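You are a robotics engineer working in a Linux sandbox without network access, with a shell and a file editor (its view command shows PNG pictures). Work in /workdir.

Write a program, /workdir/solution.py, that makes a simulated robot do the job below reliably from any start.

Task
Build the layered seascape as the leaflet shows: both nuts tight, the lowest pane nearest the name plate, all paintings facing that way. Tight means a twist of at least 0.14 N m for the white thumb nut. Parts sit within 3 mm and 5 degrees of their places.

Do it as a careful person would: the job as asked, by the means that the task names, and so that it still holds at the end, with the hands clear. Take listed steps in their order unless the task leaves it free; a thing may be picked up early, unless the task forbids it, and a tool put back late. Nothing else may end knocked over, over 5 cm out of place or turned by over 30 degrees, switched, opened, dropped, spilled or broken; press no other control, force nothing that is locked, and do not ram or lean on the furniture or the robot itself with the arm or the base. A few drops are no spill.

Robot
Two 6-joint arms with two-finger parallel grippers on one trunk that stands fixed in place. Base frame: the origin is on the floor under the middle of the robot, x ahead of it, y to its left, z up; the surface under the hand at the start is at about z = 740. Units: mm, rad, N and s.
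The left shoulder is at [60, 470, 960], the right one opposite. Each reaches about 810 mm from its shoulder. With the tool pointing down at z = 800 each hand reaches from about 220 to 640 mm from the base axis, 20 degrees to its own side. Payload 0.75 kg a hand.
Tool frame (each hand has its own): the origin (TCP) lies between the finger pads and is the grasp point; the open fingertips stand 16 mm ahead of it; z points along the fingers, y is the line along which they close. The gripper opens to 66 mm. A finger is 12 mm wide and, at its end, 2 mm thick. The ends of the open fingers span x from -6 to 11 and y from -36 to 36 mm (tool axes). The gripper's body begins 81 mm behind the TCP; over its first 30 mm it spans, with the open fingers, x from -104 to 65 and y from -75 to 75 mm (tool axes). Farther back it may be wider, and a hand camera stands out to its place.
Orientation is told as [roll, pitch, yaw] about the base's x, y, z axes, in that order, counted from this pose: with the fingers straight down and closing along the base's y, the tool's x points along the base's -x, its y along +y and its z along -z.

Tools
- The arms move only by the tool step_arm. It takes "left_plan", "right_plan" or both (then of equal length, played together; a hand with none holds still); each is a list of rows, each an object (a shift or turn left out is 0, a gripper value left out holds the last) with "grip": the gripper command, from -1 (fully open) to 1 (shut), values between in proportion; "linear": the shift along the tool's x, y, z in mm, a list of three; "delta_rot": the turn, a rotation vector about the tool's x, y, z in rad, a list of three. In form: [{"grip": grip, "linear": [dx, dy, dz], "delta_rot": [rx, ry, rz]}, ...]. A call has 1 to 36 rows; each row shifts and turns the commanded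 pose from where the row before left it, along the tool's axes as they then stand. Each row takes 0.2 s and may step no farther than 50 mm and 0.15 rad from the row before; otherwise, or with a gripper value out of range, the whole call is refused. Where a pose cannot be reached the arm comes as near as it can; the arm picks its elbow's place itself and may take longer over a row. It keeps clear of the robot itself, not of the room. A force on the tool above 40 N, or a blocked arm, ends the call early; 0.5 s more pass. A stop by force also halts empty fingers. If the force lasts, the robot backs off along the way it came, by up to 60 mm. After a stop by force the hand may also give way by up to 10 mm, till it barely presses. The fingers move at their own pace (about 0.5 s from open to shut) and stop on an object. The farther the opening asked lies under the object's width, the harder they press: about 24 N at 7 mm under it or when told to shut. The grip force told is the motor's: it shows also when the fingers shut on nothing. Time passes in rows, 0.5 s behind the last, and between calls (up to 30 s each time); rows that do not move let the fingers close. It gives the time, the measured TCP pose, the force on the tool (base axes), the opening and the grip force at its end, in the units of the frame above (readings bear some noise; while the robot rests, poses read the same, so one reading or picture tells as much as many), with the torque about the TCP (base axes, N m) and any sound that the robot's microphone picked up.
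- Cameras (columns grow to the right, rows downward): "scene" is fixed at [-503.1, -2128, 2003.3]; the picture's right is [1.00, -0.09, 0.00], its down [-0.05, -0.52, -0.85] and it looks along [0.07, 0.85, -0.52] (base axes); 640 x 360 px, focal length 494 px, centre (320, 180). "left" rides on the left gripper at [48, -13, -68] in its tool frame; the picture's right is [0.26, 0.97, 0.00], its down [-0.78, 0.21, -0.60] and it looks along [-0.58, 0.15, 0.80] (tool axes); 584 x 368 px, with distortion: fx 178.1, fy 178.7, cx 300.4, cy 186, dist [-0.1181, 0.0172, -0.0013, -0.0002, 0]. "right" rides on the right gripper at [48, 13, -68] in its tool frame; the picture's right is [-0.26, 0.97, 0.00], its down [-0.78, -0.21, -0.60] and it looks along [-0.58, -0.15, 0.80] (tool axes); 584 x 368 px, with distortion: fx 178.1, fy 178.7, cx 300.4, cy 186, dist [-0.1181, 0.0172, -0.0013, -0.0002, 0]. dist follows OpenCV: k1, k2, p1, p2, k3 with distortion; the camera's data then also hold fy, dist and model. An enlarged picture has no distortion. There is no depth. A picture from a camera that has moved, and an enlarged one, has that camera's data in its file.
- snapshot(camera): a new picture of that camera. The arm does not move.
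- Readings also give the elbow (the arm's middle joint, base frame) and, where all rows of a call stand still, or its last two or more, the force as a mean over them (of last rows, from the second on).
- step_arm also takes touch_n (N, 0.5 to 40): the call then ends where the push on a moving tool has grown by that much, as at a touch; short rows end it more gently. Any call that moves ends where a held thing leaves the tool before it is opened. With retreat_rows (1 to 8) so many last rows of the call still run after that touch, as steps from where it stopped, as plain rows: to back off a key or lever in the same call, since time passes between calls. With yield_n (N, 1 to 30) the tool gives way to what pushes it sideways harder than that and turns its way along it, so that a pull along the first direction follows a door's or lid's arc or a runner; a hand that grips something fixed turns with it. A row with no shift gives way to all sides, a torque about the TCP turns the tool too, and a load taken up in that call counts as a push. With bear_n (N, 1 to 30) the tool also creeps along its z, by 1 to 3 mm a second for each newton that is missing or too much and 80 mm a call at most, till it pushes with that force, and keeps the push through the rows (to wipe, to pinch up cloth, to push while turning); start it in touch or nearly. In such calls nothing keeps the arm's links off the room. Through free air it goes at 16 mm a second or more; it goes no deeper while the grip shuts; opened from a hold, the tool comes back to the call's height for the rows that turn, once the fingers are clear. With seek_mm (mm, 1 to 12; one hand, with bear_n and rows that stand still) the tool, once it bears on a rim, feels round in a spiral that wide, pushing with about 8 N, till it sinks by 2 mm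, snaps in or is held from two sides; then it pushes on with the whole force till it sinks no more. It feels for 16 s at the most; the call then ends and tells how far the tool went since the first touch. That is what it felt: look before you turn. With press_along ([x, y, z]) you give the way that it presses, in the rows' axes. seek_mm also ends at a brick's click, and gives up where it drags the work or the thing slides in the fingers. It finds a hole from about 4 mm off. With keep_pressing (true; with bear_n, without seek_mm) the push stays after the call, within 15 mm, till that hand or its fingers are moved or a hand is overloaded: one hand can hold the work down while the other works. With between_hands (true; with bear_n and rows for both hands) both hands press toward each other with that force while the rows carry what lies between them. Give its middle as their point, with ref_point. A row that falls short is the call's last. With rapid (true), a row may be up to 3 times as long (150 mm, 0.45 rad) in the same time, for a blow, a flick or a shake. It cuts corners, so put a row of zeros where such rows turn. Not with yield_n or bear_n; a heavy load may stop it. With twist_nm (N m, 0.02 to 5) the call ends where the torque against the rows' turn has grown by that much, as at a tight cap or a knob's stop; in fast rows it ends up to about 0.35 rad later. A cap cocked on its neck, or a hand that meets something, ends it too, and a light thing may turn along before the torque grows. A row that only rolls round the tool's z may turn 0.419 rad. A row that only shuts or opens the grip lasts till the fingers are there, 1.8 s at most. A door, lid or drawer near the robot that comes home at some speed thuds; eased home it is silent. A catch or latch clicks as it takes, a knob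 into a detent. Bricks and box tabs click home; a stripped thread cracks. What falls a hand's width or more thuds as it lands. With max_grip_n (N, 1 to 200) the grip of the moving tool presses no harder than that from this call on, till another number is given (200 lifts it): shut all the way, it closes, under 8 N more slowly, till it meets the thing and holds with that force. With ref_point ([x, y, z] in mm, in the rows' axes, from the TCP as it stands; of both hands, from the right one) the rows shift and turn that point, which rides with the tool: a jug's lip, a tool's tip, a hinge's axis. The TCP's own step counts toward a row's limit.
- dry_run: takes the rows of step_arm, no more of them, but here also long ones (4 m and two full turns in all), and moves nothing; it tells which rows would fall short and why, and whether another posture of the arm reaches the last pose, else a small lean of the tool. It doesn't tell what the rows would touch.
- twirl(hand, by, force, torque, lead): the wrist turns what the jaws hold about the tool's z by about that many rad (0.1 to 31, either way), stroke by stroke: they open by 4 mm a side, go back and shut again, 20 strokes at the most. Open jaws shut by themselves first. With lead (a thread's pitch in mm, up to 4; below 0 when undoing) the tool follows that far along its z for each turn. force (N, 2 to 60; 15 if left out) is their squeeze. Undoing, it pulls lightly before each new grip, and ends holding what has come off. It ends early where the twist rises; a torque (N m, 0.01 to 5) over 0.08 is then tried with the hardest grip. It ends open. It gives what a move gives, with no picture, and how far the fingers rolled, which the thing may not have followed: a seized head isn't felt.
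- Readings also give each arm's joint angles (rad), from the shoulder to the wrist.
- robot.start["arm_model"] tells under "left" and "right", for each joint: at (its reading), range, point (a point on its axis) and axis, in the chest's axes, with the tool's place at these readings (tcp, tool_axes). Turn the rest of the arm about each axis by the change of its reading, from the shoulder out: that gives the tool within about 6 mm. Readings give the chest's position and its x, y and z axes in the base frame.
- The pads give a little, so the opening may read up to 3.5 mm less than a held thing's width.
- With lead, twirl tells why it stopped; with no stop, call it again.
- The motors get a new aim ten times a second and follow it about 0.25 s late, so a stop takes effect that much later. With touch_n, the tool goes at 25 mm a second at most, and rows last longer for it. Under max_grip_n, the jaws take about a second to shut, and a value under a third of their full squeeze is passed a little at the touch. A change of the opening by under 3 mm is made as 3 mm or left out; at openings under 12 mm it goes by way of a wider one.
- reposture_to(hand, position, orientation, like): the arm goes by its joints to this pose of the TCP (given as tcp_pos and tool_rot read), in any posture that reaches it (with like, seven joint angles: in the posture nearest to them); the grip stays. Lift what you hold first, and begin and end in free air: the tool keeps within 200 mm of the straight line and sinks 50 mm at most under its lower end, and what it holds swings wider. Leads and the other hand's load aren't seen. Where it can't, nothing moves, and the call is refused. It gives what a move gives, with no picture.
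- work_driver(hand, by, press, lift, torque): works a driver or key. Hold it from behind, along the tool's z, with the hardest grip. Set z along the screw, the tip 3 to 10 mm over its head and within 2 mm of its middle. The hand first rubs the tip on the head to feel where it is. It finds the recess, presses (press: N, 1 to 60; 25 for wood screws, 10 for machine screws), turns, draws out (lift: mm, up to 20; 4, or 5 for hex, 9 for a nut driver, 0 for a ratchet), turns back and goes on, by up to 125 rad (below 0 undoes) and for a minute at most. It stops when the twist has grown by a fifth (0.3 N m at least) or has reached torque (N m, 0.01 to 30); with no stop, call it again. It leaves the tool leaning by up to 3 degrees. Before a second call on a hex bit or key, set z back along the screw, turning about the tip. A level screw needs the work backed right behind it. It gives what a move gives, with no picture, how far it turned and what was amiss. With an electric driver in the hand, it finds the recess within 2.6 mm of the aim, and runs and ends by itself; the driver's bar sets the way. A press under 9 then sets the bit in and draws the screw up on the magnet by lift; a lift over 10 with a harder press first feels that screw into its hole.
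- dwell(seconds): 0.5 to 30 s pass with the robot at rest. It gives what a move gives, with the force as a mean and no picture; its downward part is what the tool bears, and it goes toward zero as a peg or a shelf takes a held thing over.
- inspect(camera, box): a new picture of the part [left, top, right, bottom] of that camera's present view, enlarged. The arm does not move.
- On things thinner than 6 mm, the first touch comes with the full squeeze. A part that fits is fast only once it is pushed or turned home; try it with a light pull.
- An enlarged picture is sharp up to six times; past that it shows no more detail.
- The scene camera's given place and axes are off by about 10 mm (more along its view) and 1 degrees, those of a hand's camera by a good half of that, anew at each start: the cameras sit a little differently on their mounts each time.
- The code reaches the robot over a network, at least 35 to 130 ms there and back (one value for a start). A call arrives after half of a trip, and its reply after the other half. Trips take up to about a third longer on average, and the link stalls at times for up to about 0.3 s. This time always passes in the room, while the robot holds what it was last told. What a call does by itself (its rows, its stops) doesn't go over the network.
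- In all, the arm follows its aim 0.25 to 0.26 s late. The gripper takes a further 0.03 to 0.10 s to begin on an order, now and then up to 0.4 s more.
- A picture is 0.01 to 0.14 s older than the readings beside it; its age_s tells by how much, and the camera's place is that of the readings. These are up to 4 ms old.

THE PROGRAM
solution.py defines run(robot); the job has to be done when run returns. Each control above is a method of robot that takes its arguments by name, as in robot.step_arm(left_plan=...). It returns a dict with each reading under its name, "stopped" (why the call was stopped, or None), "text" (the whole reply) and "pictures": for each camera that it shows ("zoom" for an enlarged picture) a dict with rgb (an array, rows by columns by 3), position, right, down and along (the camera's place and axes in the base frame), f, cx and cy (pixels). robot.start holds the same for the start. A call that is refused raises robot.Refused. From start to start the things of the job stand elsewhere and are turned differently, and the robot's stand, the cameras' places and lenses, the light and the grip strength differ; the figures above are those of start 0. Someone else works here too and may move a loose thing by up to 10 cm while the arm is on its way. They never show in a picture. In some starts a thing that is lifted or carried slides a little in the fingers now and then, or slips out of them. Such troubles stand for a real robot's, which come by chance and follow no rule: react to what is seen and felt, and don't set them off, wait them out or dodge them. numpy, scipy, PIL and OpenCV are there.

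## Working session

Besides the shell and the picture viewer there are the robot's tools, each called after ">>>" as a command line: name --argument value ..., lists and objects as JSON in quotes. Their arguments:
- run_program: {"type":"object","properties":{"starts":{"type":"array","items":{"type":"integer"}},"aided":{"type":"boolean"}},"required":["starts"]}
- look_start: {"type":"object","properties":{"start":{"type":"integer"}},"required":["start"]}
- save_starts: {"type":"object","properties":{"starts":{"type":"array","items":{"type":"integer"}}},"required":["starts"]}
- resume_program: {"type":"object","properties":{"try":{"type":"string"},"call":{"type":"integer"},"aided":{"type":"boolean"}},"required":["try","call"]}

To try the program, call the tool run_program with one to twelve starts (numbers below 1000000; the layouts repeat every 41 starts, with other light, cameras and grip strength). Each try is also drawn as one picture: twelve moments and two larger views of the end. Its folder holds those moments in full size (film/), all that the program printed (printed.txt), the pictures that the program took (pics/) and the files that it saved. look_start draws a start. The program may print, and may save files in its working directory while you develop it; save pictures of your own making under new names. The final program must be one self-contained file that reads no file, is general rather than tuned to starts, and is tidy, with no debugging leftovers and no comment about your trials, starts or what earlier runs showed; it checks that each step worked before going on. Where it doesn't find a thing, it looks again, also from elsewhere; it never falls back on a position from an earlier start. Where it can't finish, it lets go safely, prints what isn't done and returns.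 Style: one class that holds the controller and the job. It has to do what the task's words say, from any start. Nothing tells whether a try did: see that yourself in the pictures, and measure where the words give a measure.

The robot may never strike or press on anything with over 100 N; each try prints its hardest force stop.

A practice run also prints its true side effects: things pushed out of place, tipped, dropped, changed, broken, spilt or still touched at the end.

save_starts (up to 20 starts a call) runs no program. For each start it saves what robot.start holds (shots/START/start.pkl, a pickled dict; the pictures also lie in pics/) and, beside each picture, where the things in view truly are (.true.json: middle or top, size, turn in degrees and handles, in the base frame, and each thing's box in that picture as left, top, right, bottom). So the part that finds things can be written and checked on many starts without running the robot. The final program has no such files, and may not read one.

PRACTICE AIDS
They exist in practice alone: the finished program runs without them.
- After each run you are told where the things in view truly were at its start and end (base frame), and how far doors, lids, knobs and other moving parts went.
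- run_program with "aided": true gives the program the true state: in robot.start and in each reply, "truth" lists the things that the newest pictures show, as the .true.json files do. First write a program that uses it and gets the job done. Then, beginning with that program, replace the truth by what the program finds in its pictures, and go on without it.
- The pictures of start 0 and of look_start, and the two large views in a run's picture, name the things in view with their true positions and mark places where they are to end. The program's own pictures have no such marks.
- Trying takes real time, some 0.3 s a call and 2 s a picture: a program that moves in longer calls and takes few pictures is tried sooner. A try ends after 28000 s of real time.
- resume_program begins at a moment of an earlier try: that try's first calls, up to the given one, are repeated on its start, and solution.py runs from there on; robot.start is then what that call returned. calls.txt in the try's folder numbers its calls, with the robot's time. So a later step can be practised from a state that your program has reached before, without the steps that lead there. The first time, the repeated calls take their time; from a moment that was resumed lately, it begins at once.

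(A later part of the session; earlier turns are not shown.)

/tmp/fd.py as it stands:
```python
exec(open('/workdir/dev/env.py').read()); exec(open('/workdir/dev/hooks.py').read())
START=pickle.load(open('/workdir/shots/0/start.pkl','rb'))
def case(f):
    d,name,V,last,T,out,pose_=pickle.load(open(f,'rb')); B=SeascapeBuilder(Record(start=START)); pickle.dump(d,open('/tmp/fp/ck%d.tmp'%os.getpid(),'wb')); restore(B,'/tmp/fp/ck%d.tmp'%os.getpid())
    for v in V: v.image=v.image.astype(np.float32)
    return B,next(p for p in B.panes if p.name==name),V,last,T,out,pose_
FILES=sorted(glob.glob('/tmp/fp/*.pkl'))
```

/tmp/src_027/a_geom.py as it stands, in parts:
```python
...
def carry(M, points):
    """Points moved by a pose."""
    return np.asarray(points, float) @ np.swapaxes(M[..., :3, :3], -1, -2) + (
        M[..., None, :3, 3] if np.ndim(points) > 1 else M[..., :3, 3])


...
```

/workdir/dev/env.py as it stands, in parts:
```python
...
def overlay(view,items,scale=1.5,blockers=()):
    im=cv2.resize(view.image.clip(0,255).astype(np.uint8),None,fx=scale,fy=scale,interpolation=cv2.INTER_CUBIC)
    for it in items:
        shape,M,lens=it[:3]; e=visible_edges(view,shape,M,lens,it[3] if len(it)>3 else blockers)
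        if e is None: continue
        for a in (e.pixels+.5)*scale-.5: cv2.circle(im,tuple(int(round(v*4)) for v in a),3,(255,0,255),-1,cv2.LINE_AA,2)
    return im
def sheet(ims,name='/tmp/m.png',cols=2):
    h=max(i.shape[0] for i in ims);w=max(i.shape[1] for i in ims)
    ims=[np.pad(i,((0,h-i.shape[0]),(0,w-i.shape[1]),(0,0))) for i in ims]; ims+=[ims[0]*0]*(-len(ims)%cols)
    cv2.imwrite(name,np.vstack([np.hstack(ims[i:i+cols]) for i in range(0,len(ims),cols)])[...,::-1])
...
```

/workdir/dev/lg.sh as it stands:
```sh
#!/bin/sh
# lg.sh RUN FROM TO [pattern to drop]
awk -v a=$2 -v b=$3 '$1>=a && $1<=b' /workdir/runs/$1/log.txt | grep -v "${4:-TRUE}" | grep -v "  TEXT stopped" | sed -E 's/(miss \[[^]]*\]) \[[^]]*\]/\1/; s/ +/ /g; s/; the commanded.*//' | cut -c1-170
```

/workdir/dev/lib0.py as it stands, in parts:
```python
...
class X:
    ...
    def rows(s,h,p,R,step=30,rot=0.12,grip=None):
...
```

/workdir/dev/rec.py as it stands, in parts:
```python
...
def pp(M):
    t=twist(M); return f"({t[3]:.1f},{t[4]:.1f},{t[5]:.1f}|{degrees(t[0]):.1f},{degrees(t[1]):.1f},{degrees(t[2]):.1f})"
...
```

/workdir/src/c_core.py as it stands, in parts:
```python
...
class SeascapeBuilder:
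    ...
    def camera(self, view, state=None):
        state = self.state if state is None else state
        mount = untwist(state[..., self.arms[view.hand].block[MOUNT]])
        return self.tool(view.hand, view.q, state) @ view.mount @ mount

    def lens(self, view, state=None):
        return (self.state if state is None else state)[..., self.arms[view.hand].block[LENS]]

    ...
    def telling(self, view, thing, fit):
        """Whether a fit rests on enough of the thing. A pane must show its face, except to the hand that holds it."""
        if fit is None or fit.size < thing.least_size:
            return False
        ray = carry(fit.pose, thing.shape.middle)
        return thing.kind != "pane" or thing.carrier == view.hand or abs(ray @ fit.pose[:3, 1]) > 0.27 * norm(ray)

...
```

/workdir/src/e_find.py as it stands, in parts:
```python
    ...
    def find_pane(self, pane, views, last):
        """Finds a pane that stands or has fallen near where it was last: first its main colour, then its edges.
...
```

>>> run_program --starts '[287,288,290,293,295,298,300,301,303,308,309,310]' --aided true

```text
start 287: the program ran to its end; ended at 967 s after 530 calls; force stops 0; side effects: none; picture: runs/030_start287/film.png
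truly, at the start (base frame, mm): seascape base middle [535.0, 30.0, 778.0], turned -90.0 degrees; light bar middle [388.0, 13.0, 758.0], turned 10.0 degrees; notched rail middle [545.0, 169.0, 763.0], turned 90.0 degrees; notched rail middle [544.0, -144.0, 763.0], turned 91.0 degrees; sand pane middle [405.0, -245.0, 775.0], turned -90.0 degrees; surf pane middle [390.0, 305.0, 781.0], turned -90.0 degrees; wave pane middle [515.0, -245.0, 787.0], turned -90.0 degrees; boat pane middle [475.0, 305.0, 793.0], turned -90.0 degrees; lighthouse pane middle [560.0, 305.0, 799.0], turned -90.0 degrees; hill pane middle [630.0, -265.0, 805.0], turned -90.0 degrees; sunset pane middle [653.0, 325.0, 811.0], turned -90.0 degrees; white thumb nut middle [466.0, -101.0, 759.0], turned 167.0 degrees; white thumb nut middle [422.0, 285.0, 759.0], turned -178.0 degrees; seascape board middle [605.0, 30.0, 751.0], turned -90.0 degrees
truly, at the end (base frame, mm): seascape base middle [427.0, 19.0, 778.0], turned -89.0 degrees; light bar middle [427.0, 19.0, 771.0], turned 91.0 degrees; notched rail middle [426.0, 85.0, 785.0], turned 91.0 degrees; notched rail middle [428.0, -47.0, 785.0], turned -89.0 degrees; sand pane middle [361.0, 17.0, 806.0], turned -89.0 degrees; surf pane middle [383.0, 17.0, 812.0], turned -89.0 degrees; wave pane middle [405.0, 18.0, 818.0], turned -89.0 degrees; boat pane middle [427.0, 20.0, 824.0], turned -89.0 degrees; lighthouse pane middle [449.0, 20.0, 830.0], turned -89.0 degrees; hill pane middle [471.0, 20.0, 836.0], turned -89.0 degrees; sunset pane middle [493.0, 20.0, 842.0], turned -89.0 degrees; white thumb nut middle [353.0, -150.0, 759.0], turned -103.0 degrees; teal t-shirt middle [523.0, -620.0, 770.0], its own corners (two of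 the hem, then the upper outer ends) [[446.0, -599.0, 742.0], [512.0, -649.0, 745.0], [511.0, -706.0, 741.0], [468.0, -531.0, 741.0]], the middle of its top edge [622.0, -645.0, 749.0], 18% lying open; blue glass block middle [633.0, 445.0, 751.0], turned 75.0 degrees

start 288: the program ran to its end; ended at 1116 s after 633 calls; force stops 1, the hardest at 40 N; side effects: none; picture: runs/030_start288/film.png
truly, at the start (base frame, mm): seascape base middle [535.0, 24.0, 778.0], turned -89.0 degrees; light bar middle [390.0, 34.0, 758.0], turned 7.0 degrees; notched rail middle [523.0, 177.0, 763.0], turned -110.0 degrees; notched rail middle [547.0, -115.0, 763.0], turned -89.0 degrees; sand pane middle [409.0, -253.0, 775.0], turned -89.0 degrees; surf pane middle [386.0, 297.0, 781.0], turned -89.0 degrees; wave pane middle [519.0, -252.0, 787.0], turned -89.0 degrees; boat pane middle [471.0, 298.0, 793.0], turned -89.0 degrees; lighthouse pane middle [556.0, 299.0, 799.0], turned -89.0 degrees; hill pane middle [634.0, -270.0, 805.0], turned -89.0 degrees; sunset pane middle [648.0, 320.0, 811.0], turned -89.0 degrees; white thumb nut middle [467.0, -219.0, 759.0], turned -22.0 degrees; white thumb nut middle [340.0, 254.0, 759.0], turned 17.0 degrees; seascape board middle [605.0, 25.0, 751.0], turned -89.0 degrees
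truly, at the end (base frame, mm): seascape base middle [442.0, 12.0, 778.0], turned -88.0 degrees; light bar middle [441.0, 12.0, 771.0], turned -88.0 degrees; notched rail middle [438.0, 78.0, 785.0], turned 92.0 degrees; notched rail middle [444.0, -54.0, 785.0], turned -87.0 degrees; sand pane middle [375.0, 8.0, 806.0], turned -88.0 degrees; surf pane middle [397.0, 11.0, 812.0], turned -87.0 degrees; wave pane middle [419.0, 12.0, 818.0], turned -87.0 degrees; boat pane middle [441.0, 12.0, 824.0], turned -88.0 degrees; lighthouse pane middle [463.0, 14.0, 830.0], turned -88.0 degrees; hill pane middle [485.0, 14.0, 836.0], turned -88.0 degrees; sunset pane middle [509.0, 16.0, 842.0], turned -87.0 degrees; white thumb nut middle [467.0, -219.0, 759.0], turned -22.0 degrees; blue glass block middle [625.0, 478.0, 751.0], turned 75.0 degrees; teal t-shirt middle [523.0, -620.0, 770.0], its own corners (two of the hem, then the upper outer ends) [[446.0, -599.0, 742.0], [512.0, -649.0, 745.0], [511.0, -706.0, 741.0], [468.0, -531.0, 741.0]], the middle of its top edge [622.0, -645.0, 749.0], 18% lying open

start 290: the program ran to its end; ended at 990 s after 572 calls; force stops 0; side effects: none; picture: runs/030_start290/film.png
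truly, at the start (base frame, mm): seascape base middle [475.0, 31.0, 778.0], turned -90.0 degrees; light bar middle [298.0, -63.0, 758.0], turned 6.0 degrees; notched rail middle [484.0, 171.0, 763.0], turned 90.0 degrees; notched rail middle [486.0, -108.0, 763.0], turned -90.0 degrees; sand pane middle [347.0, -244.0, 775.0], turned -90.0 degrees; surf pane middle [329.0, 306.0, 781.0], turned -90.0 degrees; wave pane middle [457.0, -244.0, 787.0], turned -90.0 degrees; boat pane middle [414.0, 306.0, 793.0], turned -90.0 degrees; lighthouse pane middle [499.0, 307.0, 799.0], turned -90.0 degrees; hill pane middle [572.0, -263.0, 805.0], turned -90.0 degrees; sunset pane middle [591.0, 327.0, 811.0], turned -90.0 degrees; white thumb nut middle [346.0, -72.0, 759.0], turned 39.0 degrees; white thumb nut middle [351.0, 220.0, 759.0], turned -175.0 degrees; seascape board middle [545.0, 32.0, 751.0], turned -90.0 degrees; seascape leaflet middle [717.0, 33.0, 883.0], turned -90.0 degrees
truly, at the end (base frame, mm): seascape base middle [382.0, 19.0, 778.0], turned -89.0 degrees; light bar middle [382.0, 18.0, 771.0], turned -89.0 degrees; notched rail middle [381.0, 85.0, 785.0], turned 91.0 degrees; notched rail middle [383.0, -48.0, 785.0], turned -89.0 degrees; sand pane middle [316.0, 17.0, 806.0], turned -89.0 degrees; surf pane middle [338.0, 17.0, 812.0], turned -89.0 degrees; wave pane middle [359.0, 17.0, 818.0], turned -89.0 degrees; boat pane middle [382.0, 18.0, 824.0], turned -89.0 degrees; lighthouse pane middle [404.0, 19.0, 830.0], turned -89.0 degrees; hill pane middle [426.0, 19.0, 836.0], turned -89.0 degrees; sunset pane middle [514.0, 327.0, 764.0], turned -89.0 degrees; white thumb nut middle [298.0, -149.0, 759.0], turned 41.0 degrees;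 white thumb nut middle [351.0, 220.0, 759.0], turned -175.0 degrees; teal t-shirt middle [473.0, -570.0, 770.0], its own corners (two of the hem, then the upper outer ends) [[396.0, -549.0, 742.0], [462.0, -599.0, 745.0], [461.0, -656.0, 741.0], [418.0, -481.0, 741.0]], the middle of its top edge [572.0, -595.0, 749.0], 18% lying open; blue glass block middle [575.0, 528.0, 751.0], turned 75.0 degrees

start 293: the program ran to its end; ended at 1091 s after 612 calls; force stops 0; side effects: sea nut1 on the floor; picture: runs/030_start293/film.png
truly, at the start (base frame, mm): seascape base middle [507.0, 31.0, 778.0], turned -86.0 degrees; light bar middle [327.0, 125.0, 758.0], turned -168.0 degrees; notched rail middle [507.0, 170.0, 763.0], turned 94.0 degrees; notched rail middle [486.0, -116.0, 763.0], turned -74.0 degrees; sand pane middle [398.0, -253.0, 775.0], turned -86.0 degrees; surf pane middle [343.0, 294.0, 781.0], turned -86.0 degrees; wave pane middle [508.0, -245.0, 787.0], turned -86.0 degrees; boat pane middle [428.0, 301.0, 793.0], turned -86.0 degrees; lighthouse pane middle [512.0, 307.0, 799.0], turned -86.0 degrees; hill pane middle [624.0, -257.0, 805.0], turned -86.0 degrees; sunset pane middle [603.0, 333.0, 811.0], turned -86.0 degrees; white thumb nut middle [347.0, -164.0, 759.0], turned -152.0 degrees; white thumb nut middle [308.0, 258.0, 759.0], turned -45.0 degrees; seascape board middle [577.0, 36.0, 751.0], turned -86.0 degrees
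truly, at the end (base frame, mm): seascape base middle [399.0, 24.0, 778.0], turned -85.0 degrees; light bar middle [398.0, 24.0, 771.0], turned 95.0 degrees; notched rail middle [392.0, 90.0, 785.0], turned 95.0 degrees; notched rail middle [404.0, -42.0, 785.0], turned -85.0 degrees; sand pane middle [332.0, 18.0, 806.0], turned -85.0 degrees; surf pane middle [354.0, 21.0, 812.0], turned -85.0 degrees; wave pane middle [376.0, 21.0, 818.0], turned -85.0 degrees; boat pane middle [398.0, 24.0, 824.0], turned -85.0 degrees; lighthouse pane middle [420.0, 25.0, 830.0], turned -85.0 degrees; hill pane middle [442.0, 27.0, 836.0], turned -85.0 degrees; sunset pane middle [526.0, 330.0, 764.0], turned -86.0 degrees; white thumb nut middle [347.0, -164.0, 759.0], turned -152.0 degrees; teal t-shirt middle [473.0, -570.0, 770.0], its own corners (two of the hem, then the upper outer ends) [[396.0, -549.0, 742.0], [462.0, -599.0, 745.0], [461.0, -656.0, 741.0], [418.0, -481.0, 741.0]], the middle of its top edge [572.0, -595.0, 749.0], 18% lying open; blue glass block middle [575.0, 528.0, 751.0], turned 75.0 degrees

start 295: the program ran to its end; ended at 1000 s after 539 calls; force stops 0; side effects: none; picture: runs/030_start295/film.png
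truly, at the start (base frame, mm): seascape base middle [485.0, -20.0, 778.0], turned -90.0 degrees; light bar middle [336.0, -68.0, 758.0], turned -177.0 degrees; notched rail middle [299.0, 290.0, 763.0], turned 175.0 degrees; notched rail middle [495.0, -159.0, 763.0], turned -90.0 degrees; sand pane middle [355.0, -295.0, 775.0], turned -90.0 degrees; surf pane middle [340.0, 255.0, 781.0], turned -90.0 degrees; wave pane middle [465.0, -295.0, 787.0], turned -90.0 degrees; boat pane middle [425.0, 255.0, 793.0], turned -90.0 degrees; lighthouse pane middle [510.0, 255.0, 799.0], turned -90.0 degrees; hill pane middle [580.0, -315.0, 805.0], turned -90.0 degrees; sunset pane middle [603.0, 275.0, 811.0], turned -90.0 degrees; white thumb nut middle [430.0, -261.0, 759.0], turned 27.0 degrees; white thumb nut middle [375.0, 277.0, 759.0], turned 30.0 degrees; seascape board middle [555.0, -20.0, 751.0], turned -90.0 degrees
truly, at the end (base frame, mm): seascape base middle [395.0, 8.0, 778.0], turned -90.0 degrees; light bar middle [394.0, 9.0, 771.0], turned 89.0 degrees; notched rail middle [395.0, 75.0, 785.0], turned 90.0 degrees; notched rail middle [394.0, -58.0, 785.0], turned -90.0 degrees; sand pane middle [328.0, 8.0, 806.0], turned -91.0 degrees; surf pane middle [350.0, 10.0, 812.0], turned -91.0 degrees; wave pane middle [373.0, 9.0, 818.0], turned -91.0 degrees; boat pane middle [394.0, 8.0, 824.0], turned -91.0 degrees; lighthouse pane middle [417.0, 9.0, 830.0], turned -91.0 degrees; hill pane middle [438.0, 8.0, 836.0], turned -91.0 degrees; sunset pane middle [461.0, 8.0, 842.0], turned -91.0 degrees; white thumb nut middle [436.0, -262.0, 759.0], turned 25.0 degrees; white thumb nut middle [375.0, 277.0, 759.0], turned 30.0 degrees; blue glass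 block middle [575.0, 428.0, 751.0], turned 75.0 degrees; green glass block middle [572.0, 543.0, 751.0], turned -15.0 degrees; blue glass block middle [658.0, 427.0, 751.0], turned -100.0 degrees

start 298: the program ran to its end; ended at 915 s after 516 calls; force stops 0; side effects: none; picture: runs/030_start298/film.png
truly, at the start (base frame, mm): seascape base middle [480.0, -17.0, 778.0], turned -89.0 degrees; light bar middle [330.0, -19.0, 758.0], turned 1.0 degrees; notched rail middle [489.0, 122.0, 763.0], turned 91.0 degrees; notched rail middle [492.0, -156.0, 763.0], turned -89.0 degrees; sand pane middle [353.0, -294.0, 775.0], turned -89.0 degrees; surf pane middle [333.0, 256.0, 781.0], turned -89.0 degrees; wave pane middle [463.0, -293.0, 787.0], turned -89.0 degrees; boat pane middle [418.0, 257.0, 793.0], turned -89.0 degrees; lighthouse pane middle [503.0, 258.0, 799.0], turned -89.0 degrees; hill pane middle [578.0, -311.0, 805.0], turned -89.0 degrees; sunset pane middle [595.0, 279.0, 811.0], turned -89.0 degrees; white thumb nut middle [294.0, -168.0, 759.0], turned -113.0 degrees; white thumb nut middle [389.0, 334.0, 759.0], turned -65.0 degrees; seascape board middle [550.0, -17.0, 751.0], turned -89.0 degrees; seascape leaflet middle [722.0, -15.0, 883.0], turned -89.0 degrees
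truly, at the end (base frame, mm): seascape base middle [390.0, 8.0, 778.0], turned -90.0 degrees; light bar middle [390.0, 8.0, 771.0], turned 90.0 degrees; notched rail middle [390.0, 74.0, 785.0], turned 90.0 degrees; notched rail middle [390.0, -59.0, 785.0], turned -90.0 degrees; sand pane middle [324.0, 8.0, 806.0], turned -90.0 degrees; surf pane middle [346.0, 7.0, 812.0], turned -90.0 degrees; wave pane middle [368.0, 7.0, 818.0], turned -90.0 degrees; boat pane middle [390.0, 8.0, 824.0], turned -90.0 degrees; lighthouse pane middle [412.0, 8.0, 830.0], turned -90.0 degrees; hill pane middle [434.0, 8.0, 836.0], turned -90.0 degrees; sunset pane middle [456.0, 8.0, 842.0], turned -90.0 degrees; white thumb nut middle [294.0, -168.0, 759.0], turned -113.0 degrees; teal t-shirt middle [474.0, -670.0, 770.0], its own corners (two of the hem, then the upper outer ends) [[396.0, -649.0, 742.0], [462.0, -699.0, 745.0], [461.0, -756.0, 741.0], [419.0, -581.0, 741.0]], the middle of its top edge [572.0, -695.0, 749.0], 18% lying open; blue glass block middle [658.0, 428.0, 751.0], turned -100.0 degrees

start 300: the program ran to its end; ended at 798 s after 437 calls; force stops 0; side effects: none; picture: runs/030_start300/film.png
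truly, at the start (base frame, mm): seascape base middle [521.0, 12.0, 778.0], turned -90.0 degrees; light bar middle [371.0, 12.0, 758.0], turned 0.0 degrees; notched rail middle [531.0, 151.0, 763.0], turned 90.0 degrees; notched rail middle [531.0, -128.0, 763.0], turned -90.0 degrees; sand pane middle [391.0, -263.0, 775.0], turned -90.0 degrees; surf pane middle [377.0, 287.0, 781.0], turned -90.0 degrees; wave pane middle [501.0, -263.0, 787.0], turned -90.0 degrees; boat pane middle [462.0, 287.0, 793.0], turned -90.0 degrees; lighthouse pane middle [547.0, 286.0, 799.0], turned -90.0 degrees; hill pane middle [616.0, -284.0, 805.0], turned -90.0 degrees; sunset pane middle [639.0, 306.0, 811.0], turned -90.0 degrees; white thumb nut middle [360.0, 180.0, 759.0], turned 64.0 degrees; white thumb nut middle [491.0, 227.0, 759.0], turned 147.0 degrees; seascape board middle [591.0, 11.0, 751.0], turned -90.0 degrees
truly, at the end (base frame, mm): seascape base middle [429.0, 15.0, 778.0], turned -89.0 degrees; light bar middle [429.0, 15.0, 771.0], turned 91.0 degrees; notched rail middle [428.0, 81.0, 785.0], turned 91.0 degrees; notched rail middle [430.0, -52.0, 785.0], turned -89.0 degrees; sand pane middle [363.0, 13.0, 806.0], turned -89.0 degrees; surf pane middle [385.0, 13.0, 812.0], turned -89.0 degrees; wave pane middle [406.0, 13.0, 818.0], turned -89.0 degrees; boat pane middle [428.0, 14.0, 824.0], turned -89.0 degrees; lighthouse pane middle [451.0, 15.0, 830.0], turned -89.0 degrees; hill pane middle [473.0, 15.0, 836.0], turned -89.0 degrees; sunset pane middle [494.0, 16.0, 842.0], turned -89.0 degrees; white thumb nut middle [341.0, -129.0, 759.0], turned -116.0 degrees; white thumb nut middle [462.0, 152.0, 759.0], turned -34.0 degrees; teal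 t-shirt middle [524.0, -620.0, 770.0], its own corners (two of the hem, then the upper outer ends) [[446.0, -599.0, 742.0], [512.0, -649.0, 745.0], [511.0, -706.0, 741.0], [468.0, -531.0, 741.0]], the middle of its top edge [622.0, -645.0, 749.0], 18% lying open; blue glass block middle [625.0, 478.0, 751.0], turned 75.0 degrees

start 301: the program ran to its end; ended at 814 s after 455 calls; force stops 0; side effects: none; picture: runs/030_start301/film.png
truly, at the start (base frame, mm): seascape base middle [523.0, 25.0, 778.0], turned -90.0 degrees; light bar middle [354.0, 41.0, 758.0], turned 167.0 degrees; notched rail middle [533.0, 165.0, 763.0], turned 90.0 degrees; notched rail middle [537.0, -215.0, 763.0], turned -2.0 degrees; sand pane middle [393.0, -250.0, 775.0], turned -90.0 degrees; surf pane middle [377.0, 300.0, 781.0], turned -90.0 degrees; wave pane middle [503.0, -250.0, 787.0], turned -90.0 degrees; boat pane middle [462.0, 300.0, 793.0], turned -90.0 degrees; lighthouse pane middle [547.0, 300.0, 799.0], turned -90.0 degrees; hill pane middle [618.0, -270.0, 805.0], turned -90.0 degrees; sunset pane middle [640.0, 320.0, 811.0], turned -90.0 degrees; white thumb nut middle [372.0, 148.0, 759.0], turned -7.0 degrees; white thumb nut middle [409.0, 204.0, 759.0], turned 140.0 degrees; seascape board middle [593.0, 25.0, 751.0], turned -90.0 degrees
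truly, at the end (base frame, mm): seascape base middle [431.0, 14.0, 778.0], turned -89.0 degrees; light bar middle [431.0, 13.0, 771.0], turned -89.0 degrees; notched rail middle [430.0, 80.0, 785.0], turned 91.0 degrees; notched rail middle [432.0, -53.0, 785.0], turned -89.0 degrees; sand pane middle [365.0, 13.0, 806.0], turned -89.0 degrees; surf pane middle [419.0, 300.0, 752.0], turned -90.0 degrees; wave pane middle [409.0, 13.0, 818.0], turned -89.0 degrees; boat pane middle [431.0, 13.0, 824.0], turned -89.0 degrees; lighthouse pane middle [453.0, 14.0, 830.0], turned -89.0 degrees; hill pane middle [475.0, 14.0, 836.0], turned -89.0 degrees; sunset pane middle [497.0, 14.0, 842.0], turned -89.0 degrees; white thumb nut middle [345.0, -117.0, 759.0], turned -100.0 degrees; white thumb nut middle [409.0, 204.0, 759.0], turned 140.0 degrees; teal t-shirt middle [523.0, -620.0, 770.0], its own corners (two of the hem, then the upper outer ends) [[446.0, -599.0, 742.0], [512.0, -649.0, 745.0], [511.0, -706.0, 741.0], [468.0, -531.0, 741.0]], the middle of its top edge [622.0, -645.0, 749.0], 18% lying open

start 303: the program ran to its end; ended at 1148 s after 631 calls; force stops 0; side effects: none; picture: runs/030_start303/film.png
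truly, at the start (base frame, mm): seascape base middle [492.0, -42.0, 778.0], turned -88.0 degrees; light bar middle [342.0, -47.0, 758.0], turned 2.0 degrees; notched rail middle [497.0, 98.0, 763.0], turned 92.0 degrees; notched rail middle [507.0, -180.0, 763.0], turned -88.0 degrees; sand pane middle [371.0, -321.0, 775.0], turned -88.0 degrees; surf pane middle [337.0, 228.0, 781.0], turned -88.0 degrees; wave pane middle [481.0, -317.0, 787.0], turned -88.0 degrees; boat pane middle [422.0, 231.0, 793.0], turned -88.0 degrees; lighthouse pane middle [507.0, 234.0, 799.0], turned -88.0 degrees; hill pane middle [597.0, -333.0, 805.0], turned -88.0 degrees; sunset pane middle [599.0, 257.0, 811.0], turned -88.0 degrees; white thumb nut middle [505.0, -230.0, 759.0], turned 91.0 degrees; white thumb nut middle [386.0, 254.0, 759.0], turned -42.0 degrees; seascape board middle [562.0, -39.0, 751.0], turned -88.0 degrees; seascape leaflet middle [733.0, -33.0, 883.0], turned -88.0 degrees
truly, at the end (base frame, mm): seascape base middle [383.0, 0.0, 778.0], turned -88.0 degrees; light bar middle [382.0, 0.0, 771.0], turned -88.0 degrees; notched rail middle [380.0, 66.0, 785.0], turned 92.0 degrees; notched rail middle [384.0, -67.0, 785.0], turned -88.0 degrees; sand pane middle [316.0, -3.0, 806.0], turned -88.0 degrees; surf pane middle [338.0, -2.0, 812.0], turned -88.0 degrees; wave pane middle [431.0, -322.0, 752.0], turned -88.0 degrees; boat pane middle [382.0, -1.0, 824.0], turned -88.0 degrees; lighthouse pane middle [404.0, 0.0, 830.0], turned -88.0 degrees; hill pane middle [426.0, 1.0, 836.0], turned -88.0 degrees; sunset pane middle [448.0, 1.0, 842.0], turned -88.0 degrees; white thumb nut middle [505.0, -230.0, 759.0], turned 91.0 degrees; white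 thumb nut middle [409.0, 132.0, 759.0], turned -50.0 degrees; blue glass block middle [575.0, 428.0, 751.0], turned 75.0 degrees; green glass block middle [572.0, 543.0, 751.0], turned -15.0 degrees; teal t-shirt middle [473.0, -670.0, 770.0], its own corners (two of the hem, then the upper outer ends) [[396.0, -649.0, 742.0], [462.0, -699.0, 745.0], [461.0, -756.0, 741.0], [418.0, -581.0, 741.0]], the middle of its top edge [572.0, -695.0, 749.0], 18% lying open

start 308: the program ran to its end; ended at 1002 s after 570 calls; force stops 0; side effects: none; picture: runs/030_start308/film.png
truly, at the start (base frame, mm): seascape base middle [481.0, -36.0, 778.0], turned -90.0 degrees; light bar middle [310.0, 88.0, 758.0], turned 14.0 degrees; notched rail middle [492.0, 104.0, 763.0], turned 90.0 degrees; notched rail middle [496.0, -187.0, 763.0], turned -76.0 degrees; sand pane middle [350.0, -310.0, 775.0], turned -90.0 degrees; surf pane middle [337.0, 240.0, 781.0], turned -90.0 degrees; wave pane middle [460.0, -310.0, 787.0], turned -90.0 degrees; boat pane middle [422.0, 240.0, 793.0], turned -90.0 degrees; lighthouse pane middle [507.0, 239.0, 799.0], turned -90.0 degrees; hill pane middle [575.0, -331.0, 805.0], turned -90.0 degrees; sunset pane middle [600.0, 259.0, 811.0], turned -90.0 degrees; white thumb nut middle [297.0, -282.0, 759.0], turned -56.0 degrees; white thumb nut middle [377.0, 316.0, 759.0], turned 124.0 degrees; seascape board middle [551.0, -36.0, 751.0], turned -90.0 degrees; seascape leaflet middle [723.0, -36.0, 883.0], turned -90.0 degrees; teal t-shirt middle [474.0, -670.0, 770.0], its own corners (two of the hem, then the upper outer ends) [[396.0, -649.0, 742.0], [462.0, -699.0, 745.0], [461.0, -756.0, 741.0],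 [419.0, -581.0, 741.0]], the middle of its top edge [572.0, -695.0, 749.0], 18% lying open
truly, at the end (base frame, mm): seascape base middle [376.0, -8.0, 778.0], turned -91.0 degrees; light bar middle [375.0, -7.0, 771.0], turned -91.0 degrees; notched rail middle [376.0, 58.0, 785.0], turned 89.0 degrees; notched rail middle [375.0, -74.0, 785.0], turned -91.0 degrees; sand pane middle [309.0, -6.0, 806.0], turned -91.0 degrees; surf pane middle [331.0, -7.0, 812.0], turned -90.0 degrees; wave pane middle [353.0, -8.0, 818.0], turned -91.0 degrees; boat pane middle [375.0, -9.0, 824.0], turned -91.0 degrees; lighthouse pane middle [397.0, -8.0, 830.0], turned -91.0 degrees; hill pane middle [419.0, -7.0, 836.0], turned -90.0 degrees; sunset pane middle [441.0, -9.0, 842.0], turned -91.0 degrees; white thumb nut middle [297.0, -282.0, 759.0], turned -56.0 degrees; white thumb nut middle [377.0, 316.0, 759.0], turned 124.0 degrees; blue glass block middle [575.0, 428.0, 751.0], turned 75.0 degrees; green glass block middle [572.0, 543.0, 751.0], turned -15.0 degrees; blue glass block middle [658.0, 428.0, 751.0], turned -100.0 degrees

start 309: the program ran to its end; ended at 876 s after 489 calls; force stops 0; side effects: none; picture: runs/030_start309/film.png
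truly, at the start (base frame, mm): seascape base middle [484.0, 30.0, 778.0], turned -88.0 degrees; light bar middle [352.0, -14.0, 758.0], turned 4.0 degrees; notched rail middle [490.0, 169.0, 763.0], turned 92.0 degrees; notched rail middle [498.0, -109.0, 763.0], turned -88.0 degrees; sand pane middle [362.0, -249.0, 775.0], turned -88.0 degrees; surf pane middle [331.0, 301.0, 781.0], turned -88.0 degrees; wave pane middle [472.0, -246.0, 787.0], turned -88.0 degrees; boat pane middle [416.0, 303.0, 793.0], turned -88.0 degrees; lighthouse pane middle [501.0, 305.0, 799.0], turned -88.0 degrees; hill pane middle [587.0, -262.0, 805.0], turned -88.0 degrees; sunset pane middle [593.0, 328.0, 811.0], turned -88.0 degrees; white thumb nut middle [407.0, -164.0, 759.0], turned -111.0 degrees; white thumb nut middle [313.0, 141.0, 759.0], turned -162.0 degrees; seascape board middle [554.0, 32.0, 751.0], turned -88.0 degrees; teal t-shirt middle [473.0, -570.0, 770.0], its own corners (two of the hem, then the upper outer ends) [[396.0, -549.0, 742.0], [462.0, -599.0, 745.0], [461.0, -656.0, 741.0], [418.0, -481.0, 741.0]], the middle of its top edge [572.0, -595.0, 749.0], 18% lying open; seascape leaflet middle [726.0, 37.0, 883.0], turned -88.0 degrees
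truly, at the end (base frame, mm): seascape base middle [393.0, 15.0, 778.0], turned -87.0 degrees; light bar middle [392.0, 15.0, 771.0], turned 93.0 degrees; notched rail middle [389.0, 81.0, 785.0], turned 93.0 degrees; notched rail middle [395.0, -52.0, 785.0], turned -87.0 degrees; sand pane middle [326.0, 13.0, 806.0], turned -88.0 degrees; surf pane middle [348.0, 14.0, 812.0], turned -88.0 degrees; wave pane middle [370.0, 13.0, 818.0], turned -88.0 degrees; boat pane middle [392.0, 15.0, 824.0], turned -87.0 degrees; lighthouse pane middle [414.0, 15.0, 830.0], turned -87.0 degrees; hill pane middle [436.0, 17.0, 836.0], turned -87.0 degrees; sunset pane middle [458.0, 17.0, 842.0], turned -88.0 degrees; white thumb nut middle [407.0, -164.0, 759.0], turned -111.0 degrees; white thumb nut middle [313.0, 141.0, 759.0], turned -162.0 degrees; teal t-shirt middle [473.0, -570.0, 770.0], its own corners (two of the hem, then the upper outer ends) [[396.0, -549.0, 742.0], [462.0, -599.0, 745.0], [461.0, -656.0, 741.0], [418.0, -481.0, 741.0]], the middle of its top edge [572.0, -595.0, 749.0], 18% lying open; blue glass block middle [575.0, 528.0, 751.0], turned 75.0 degrees

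start 310: the program ran to its end; ended at 1019 s after 558 calls; force stops 0; side effects: none; picture: runs/030_start310/film.png
truly, at the start (base frame, mm): seascape base middle [502.0, 53.0, 778.0], turned -96.0 degrees; light bar middle [333.0, 48.0, 758.0], turned 1.0 degrees; notched rail middle [370.0, 205.0, 763.0], turned 100.0 degrees; notched rail middle [497.0, -88.0, 763.0], turned -89.0 degrees; sand pane middle [360.0, -227.0, 775.0], turned -89.0 degrees; surf pane middle [332.0, 323.0, 781.0], turned -89.0 degrees; wave pane middle [470.0, -224.0, 787.0], turned -89.0 degrees; boat pane middle [417.0, 325.0, 793.0], turned -89.0 degrees; lighthouse pane middle [502.0, 326.0, 799.0], turned -89.0 degrees; hill pane middle [585.0, -242.0, 805.0], turned -89.0 degrees; sunset pane middle [594.0, 349.0, 811.0], turned -89.0 degrees; white thumb nut middle [311.0, -163.0, 759.0], turned 100.0 degrees; white thumb nut middle [389.0, 319.0, 759.0], turned -93.0 degrees; seascape board middle [553.0, 53.0, 751.0], turned -89.0 degrees; teal t-shirt middle [473.0, -570.0, 770.0], its own corners (two of the hem, then the upper outer ends) [[396.0, -549.0, 742.0], [462.0, -599.0, 745.0], [461.0, -656.0, 741.0], [418.0, -481.0, 741.0]], the middle of its top edge [572.0, -595.0, 749.0], 18% lying open
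truly, at the end (base frame, mm): seascape base middle [406.0, 36.0, 778.0], turned -96.0 degrees; light bar middle [406.0, 36.0, 771.0], turned 84.0 degrees; notched rail middle [413.0, 102.0, 785.0], turned 84.0 degrees; notched rail middle [399.0, -29.0, 785.0], turned -96.0 degrees; sand pane middle [340.0, 42.0, 806.0], turned -96.0 degrees; surf pane middle [362.0, 42.0, 812.0], turned -96.0 degrees; wave pane middle [415.0, -226.0, 752.0], turned -89.0 degrees; boat pane middle [405.0, 37.0, 824.0], turned -96.0 degrees; lighthouse pane middle [427.0, 34.0, 830.0], turned -96.0 degrees; hill pane middle [450.0, 33.0, 836.0], turned -96.0 degrees; sunset pane middle [472.0, 29.0, 842.0], turned -96.0 degrees; white thumb nut middle [311.0, -163.0, 759.0], turned 100.0 degrees; teal t-shirt middle [473.0, -570.0, 770.0], its own corners (two of the hem, then the upper outer ends) [[396.0, -549.0, 742.0], [462.0, -599.0, 745.0], [461.0, -656.0, 741.0], [418.0, -481.0, 741.0]], the middle of its top edge [572.0, -595.0, 749.0], 18% lying open
```

```bash
cd /workdir && for d in runs/030_*; do echo "== $d"; grep -E "DROPPED|TIPPING|SCOOP|FAILED|Error|FIND_PANE ->|TURN_OVER [a-z]|STOPPED|TAKE_HOLD -> False" $d/log.txt | awk '{$2=$2; printf "%s %s %s %s | ", $1,$2,$3,$4}' | sed 's/FIND_PANE ->/F/g; s/SCOOP -> None/s/g; s/pane//g; s/  */ /g' | cut -c1-900; echo; done
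```

```text
== runs/030_start287
65 TAKE_HOLD -> False | 88 TIPPING rail -1 | 294 DROPPED boat | 305 F True | 305 SCOOP boat | 316 s | 455 DROPPED sunset | 466 F True | 466 SCOOP sunset | 485 F True | 485 s | 485 SCOOP sunset | 497 s | 

== runs/030_start288
48 TIPPING light bar | 66 TURN_OVER light bar | 71 TAKE_HOLD -> False | 92 TIPPING rail -1 | 207 DROPPED sand | 218 F True | 218 SCOOP sand | 225 STOPPED step_arm stopped | 236 F True | 236 s | 236 SCOOP sand | 247 s | 290 DROPPED surf | 302 F True | 341 DROPPED wave | 352 F True | 421 DROPPED lighthouse | 432 F True | 432 SCOOP lighthouse | 443 s | 486 DROPPED hill | 497 F True | 535 DROPPED sunset | 546 F False | 577 F True | 577 SCOOP sunset | 589 s | 

== runs/030_start290
47 TIPPING light bar | 90 TIPPING rail 1 | 108 TAKE_HOLD -> False | 222 DROPPED surf | 233 F True | 302 DROPPED boat | 313 F True | 353 DROPPED lighthouse | 364 F True | 402 DROPPED hill | 413 F True | 413 SCOOP hill | 424 s | 427 TAKE_HOLD -> False | 470 DROPPED sunset | 481 F False | 512 F False | 542 F False | 572 FAILED sunset asattr(x,'name')]); | raise RuntimeError(f"the {thing.name} can't | RuntimeError: the sunset | 

== runs/030_start293
69 TIPPING rail -1 | 216 DROPPED surf | 227 F True | 265 DROPPED wave | 276 F True | 314 DROPPED boat | 325 F True | 325 SCOOP boat | 337 F True | 337 s | 337 SCOOP boat | 350 s | 395 DROPPED lighthouse | 406 F True | 444 DROPPED hill | 455 F True | 455 SCOOP hill | 467 s | 510 DROPPED sunset | 521 F False | 552 F False | 582 F False | 612 FAILED sunset asattr(x,'name')]); | raise RuntimeError(f"the {thing.name} can't | RuntimeError: the sunset | 

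== runs/030_start295
152 DROPPED sand | 163 F True | 201 DROPPED surf | 212 F True | 250 DROPPED wave | 261 F True | 261 SCOOP wave | 273 s | 316 DROPPED boat | 327 F True | 327 SCOOP boat | 339 s | 384 DROPPED lighthouse | 396 F True | 396 SCOOP lighthouse | 408 s | 451 DROPPED hill | 462 F True | 500 DROPPED sunset | 511 F True | 

== runs/030_start298
46 TIPPING light bar | 64 TURN_OVER light bar | 69 TAKE_HOLD -> False | 92 TIPPING rail -1 | 120 STOPPED step_arm stopped | 191 DROPPED sand | 202 F True | 270 DROPPED wave | 281 F True | 281 SCOOP wave | 293 s | 396 DROPPED hill | 407 F True | 407 SCOOP hill | 418 s | 461 DROPPED sunset | 472 F True | 472 SCOOP sunset | 483 s | 

== runs/030_start300
71 TIPPING rail -1 | 87 TAKE_HOLD -> False | 273 DROPPED boat | 284 F True | 324 DROPPED lighthouse | 335 F True | 335 SCOOP lighthouse | 346 s | 

== runs/030_start301
47 TIPPING light bar | 219 DROPPED surf | 230 F True | 230 SCOOP surf | 230 FAILED surf ,'name')]); | raise RuntimeError(f"no finger gets | RuntimeError: no finger gets | 271 DROPPED boat | 282 F True | 322 DROPPED lighthouse | 333 F True | 400 DROPPED sunset | 411 F True | 411 SCOOP sunset | 422 s | 

== runs/030_start303
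68 TIPPING rail 1 | 179 DROPPED sand | 190 F True | 228 DROPPED surf | 239 F True | 277 DROPPED wave | 288 F False | 319 F False | 349 F False | 379 FAILED wave hasattr(x,'name')]); | raise RuntimeError(f"the {thing.name} can't | RuntimeError: the wave | 390 DROPPED boat | 402 F True | 402 SCOOP boat | 414 s | 417 TAKE_HOLD -> False | 462 DROPPED lighthouse | 473 F True | 473 SCOOP lighthouse | 484 s | 487 TAKE_HOLD -> False | 542 DROPPED hill | 554 F True | 592 DROPPED sunset | 603 F True | 

== runs/030_start308
69 TIPPING rail -1 | 155 DROPPED sand | 166 F True | 204 DROPPED surf | 215 F True | 282 DROPPED boat | 293 F True | 418 DROPPED lighthouse | 429 F True | 429 SCOOP lighthouse | 440 s | 443 TAKE_HOLD -> False | 486 DROPPED hill | 497 F True | 497 SCOOP hill | 508 s | 

== runs/030_start309
70 TIPPING rail 1 | 156 DROPPED sand | 167 F True | 205 DROPPED surf | 216 F True | 255 DROPPED wave | 266 F True | 304 DROPPED boat | 316 F True | 316 SCOOP boat | 328 s | 373 DROPPED lighthouse | 384 F True | 384 SCOOP lighthouse | 395 s | 398 TAKE_HOLD -> False | 

== runs/030_start310
48 TIPPING light bar | 57 STOPPED step_arm stopped | 84 TIPPING rail 1 | 258 DROPPED wave | 269 F False | 300 F False | 330 F False | 360 FAILED wave hasattr(x,'name')]); | raise RuntimeError(f"the {thing.name} can't | RuntimeError: the wave | 371 DROPPED boat | 382 F True | 422 DROPPED lighthouse | 433 F True | 500 DROPPED sunset | 511 F True | 511 SCOOP sunset | 522 s | 525 TAKE_HOLD -> False | 
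```

```bash
cd /workdir && cat dev/grab.py; grep -n "thumb nut" runs/030_start293/log.txt | cut -c1-150; dev/lg.sh 030_start293 510 522 | head -40
```

```text
# replays a dev run and saves the inputs of each find_pane call
exec(open('/workdir/dev/rp.py').read())
import copy
run=sys.argv[1]; os.makedirs('/tmp/fp/w'+run,exist_ok=True); os.chdir('/tmp/fp/w'+run)
ns={}; exec(open(f'/workdir/runs/{run}/solution.py').read(),ns); R=Replay(run); S=ns['SeascapeBuilder']; fp=S.find_pane; ns['SHOW']=False
def f(s,pane,views,last):
    d={k:v for k,v in s.__dict__.items() if k not in('robot','fits','pick')}; d['reply']={k:v for k,v in s.reply.items() if k!='pictures'}
    T=[t for l in R.L[:R.n+1] for t in l[2].get('truth') or [] if t['name']==pane.name][-1]
    V=[Record(**{**vars(v),'image':v.image.astype(np.uint8)}) for v in views]
    d=ns['_plain'](d); out=fp(s,pane,views,last)
    pickle.dump((d,pane.name,V,last,T,out,pane.pose),open(f'/tmp/fp/{run[-3:]}_{R.n:03d}.pkl','wb')); return out
S.find_pane=f
try: ns['run'](R)
except Stop: pass
print(run,R.n,len(R.L))
15:6     TRUE white thumb nut [347.0, -164.0, 759.0] yaw -152.0 z [750.0, 768.0] tilt=0
16:6     TRUE white thumb nut [308.0, 258.0, 759.0] yaw -45.0 z [750.0, 768.0] tilt=0
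743:319     TRUE white thumb nut [727.0, -316.0, 10.0] yaw -45.0 z [-4.0, 24.0] tilt=90
746:321     TRUE white thumb nut [764.0, -354.0, 10.0] yaw 135.0 z [-4.0, 24.0] tilt=90
510 glide left True miss [-0.22 0.12 -3.26] F [28.0, -1.2, -2.0] op 4.4 in base (220.0,293.4,29.1|-0.4,0.8,-91.2)
510 DROPPED sunset pane 0
511 RECOVER sunset pane
511 RELEASE left sunset pane board
512 grip left 21.0 -> 21.6 0.0
513 glide left True miss [ 0.49 -0.73 3.39] F [-2.6, 1.2, -7.9] op 21.6 
513 RELEASE -> None
513 LOCATE sunset pane
514 travel left True [562.72 351.69 982.61] miss [-0.67 -0.45 1.54]
515 see board True 0.68/81/1.0 moved (0.9,-0.6,0.6|-0.1,-0.1,-0.0) pose (581.0,35.1,749.8|-0.1,0.0,4.1)
516 travel left True [587. 387.09 977.66] miss [ 0.45 -0.57 0.18]
517 see board True 0.63/185/2.0 moved (-1.4,-0.6,-1.0|-0.0,0.2,-0.0) pose (581.0,35.1,749.8|-0.1,0.0,4.2)
518 travel left True [526.27 399.97 932.95] miss [ 0.01 -0.27 0.91]
519 see board True 0.66/220/3.0 moved (0.4,1.2,0.7|0.1,-0.2,-0.1) pose (580.9,35.4,749.8|-0.1,0.0,4.1)
520 travel left True [553.29 304. 976.11] miss [0.81 0.19 2.07]
521 see board True 0.59/138/1.4 moved (-0.4,-0.3,-0.3|-0.0,0.0,0.1) pose (580.8,35.4,749.8|-0.1,-0.0,4.2)
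521 SEARCH sunset pane
521 FIND_PANE sunset pane
521 MATCH sunset pane
521 MATCH -> False
521 FIND_PANE -> False
522 travel left True [ 300. 330. 1000.] miss [1.1 0.13 0.19]
```

```bash
cd /workdir && mkdir -p /tmp/fp_old && mv /tmp/fp/*.pkl /tmp/fp_old/ && (export OMP_NUM_THREADS=1; (for s in 290 288 303; do timeout 280 python3 dev/grab.py 030_start$s 2>&1 | tail -1; done) & (for s in 293 310; do timeout 280 python3 dev/grab.py 030_start$s 2>&1 | tail -1; done); wait); ls /tmp/fp/*.pkl
```

```text
030_start290 572 573
030_start293 612 613
030_start288 633 634
030_start310 558 559
030_start303 631 632
/tmp/fp/288_218.pkl
/tmp/fp/288_236.pkl
/tmp/fp/288_302.pkl
/tmp/fp/288_352.pkl
/tmp/fp/288_432.pkl
/tmp/fp/288_497.pkl
/tmp/fp/288_546.pkl
/tmp/fp/288_577.pkl
/tmp/fp/290_233.pkl
/tmp/fp/290_313.pkl
/tmp/fp/290_364.pkl
/tmp/fp/290_413.pkl
/tmp/fp/290_481.pkl
/tmp/fp/290_512.pkl
/tmp/fp/290_542.pkl
/tmp/fp/293_227.pkl
/tmp/fp/293_276.pkl
/tmp/fp/293_325.pkl
/tmp/fp/293_337.pkl
/tmp/fp/293_406.pkl
/tmp/fp/293_455.pkl
/tmp/fp/293_521.pkl
/tmp/fp/293_552.pkl
/tmp/fp/293_582.pkl
/tmp/fp/303_190.pkl
/tmp/fp/303_239.pkl
/tmp/fp/303_288.pkl
/tmp/fp/303_319.pkl
/tmp/fp/303_349.pkl
/tmp/fp/303_402.pkl
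/tmp/fp/303_473.pkl
/tmp/fp/303_554.pkl
/tmp/fp/303_603.pkl
/tmp/fp/310_269.pkl
/tmp/fp/310_300.pkl
/tmp/fp/310_330.pkl
/tmp/fp/310_382.pkl
/tmp/fp/310_433.pkl
/tmp/fp/310_511.pkl
```

```bash
cd /workdir && cat > /tmp/t12.py <<'E'
exec(open('/tmp/fd.py').read())
ims=[]
for f in sys.argv[1:]:
    B,p,V,last,T,out,M=case(f'/tmp/fp/{f}.pkl')
    info=[]; m=B.match; sg=B.sight
    def match(thing,views,poses,*a):
        info.append(poses); rows=[]
        def sight(*b,**c):
            fit=sg(*b,**c); rows.append((fit.size,fit.share) if B.telling(b[0],p,fit) else (0,0)); return fit
        B.sight=sight; o=m(thing,views,poses,*a); r=np.array(rows[:len(poses)*len(views)]).reshape(len(poses),-1,2); info.append(r); return o
    B.match=match; ok=B.find_pane(p,V,last)
    print(f,p.name,T['centre'],T['tilt'],ok,'cem',carry(info[0][1],p.shape.middle),pp(info[0][1])); print(info[1][...,1]); print(info[1][...,0])
    for v in V[:4]:
        ims.append(overlay(v,[(p.shape,inv(B.camera(v))@info[0][1],B.lens(v))],1.2)[40:400,120:600])
sheet(ims,cols=4)
E
OMP_NUM_THREADS=1 python3 /tmp/t12.py 290_481 293_521 288_546
```

```text
290_481 sunset pane [514.0, 327.0, 764.0] 79 False cem [547.01 330.79 758.93] (607.5,328.4,751.4|63.2,-65.5,-74.5)
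[[0.   0.   0.   0.  ]
 [0.42 0.38 0.46 0.47]
 [0.38 0.48 0.48 0.45]]
[[  0.     0.     0.     0.  ]
 [ 59.12 116.92 132.72  96.18]
 [ 55.79 116.02 115.83  81.7 ]]
293_521 sunset pane [526.0, 330.0, 764.0] 79 False cem [543.31 336.33 784.39] (604.0,336.6,790.7|59.7,-81.5,-53.6)
[[0.38 0.   0.   0.  ]
 [0.44 0.45 0.3  0.45]
 [0.44 0.5  0.36 0.52]]
[[159.62   0.     0.     0.  ]
 [103.05 135.7  121.2  113.53]
 [114.54 145.82 123.94 113.17]]
288_546 sunset pane [583.0, 321.0, 764.0] 90 False cem [591.46 329.77 778.88] (651.7,336.3,771.5|59.6,-64.6,-59.1)
[[0.24 0.   0.   0.  ]
 [0.56 0.54 0.55 0.58]
 [0.48 0.6  0.45 0.56]]
[[140.72   0.     0.     0.  ]
 [ 71.77 123.1  124.41 107.45]
 [ 88.12 113.56 108.32 104.3 ]]
```

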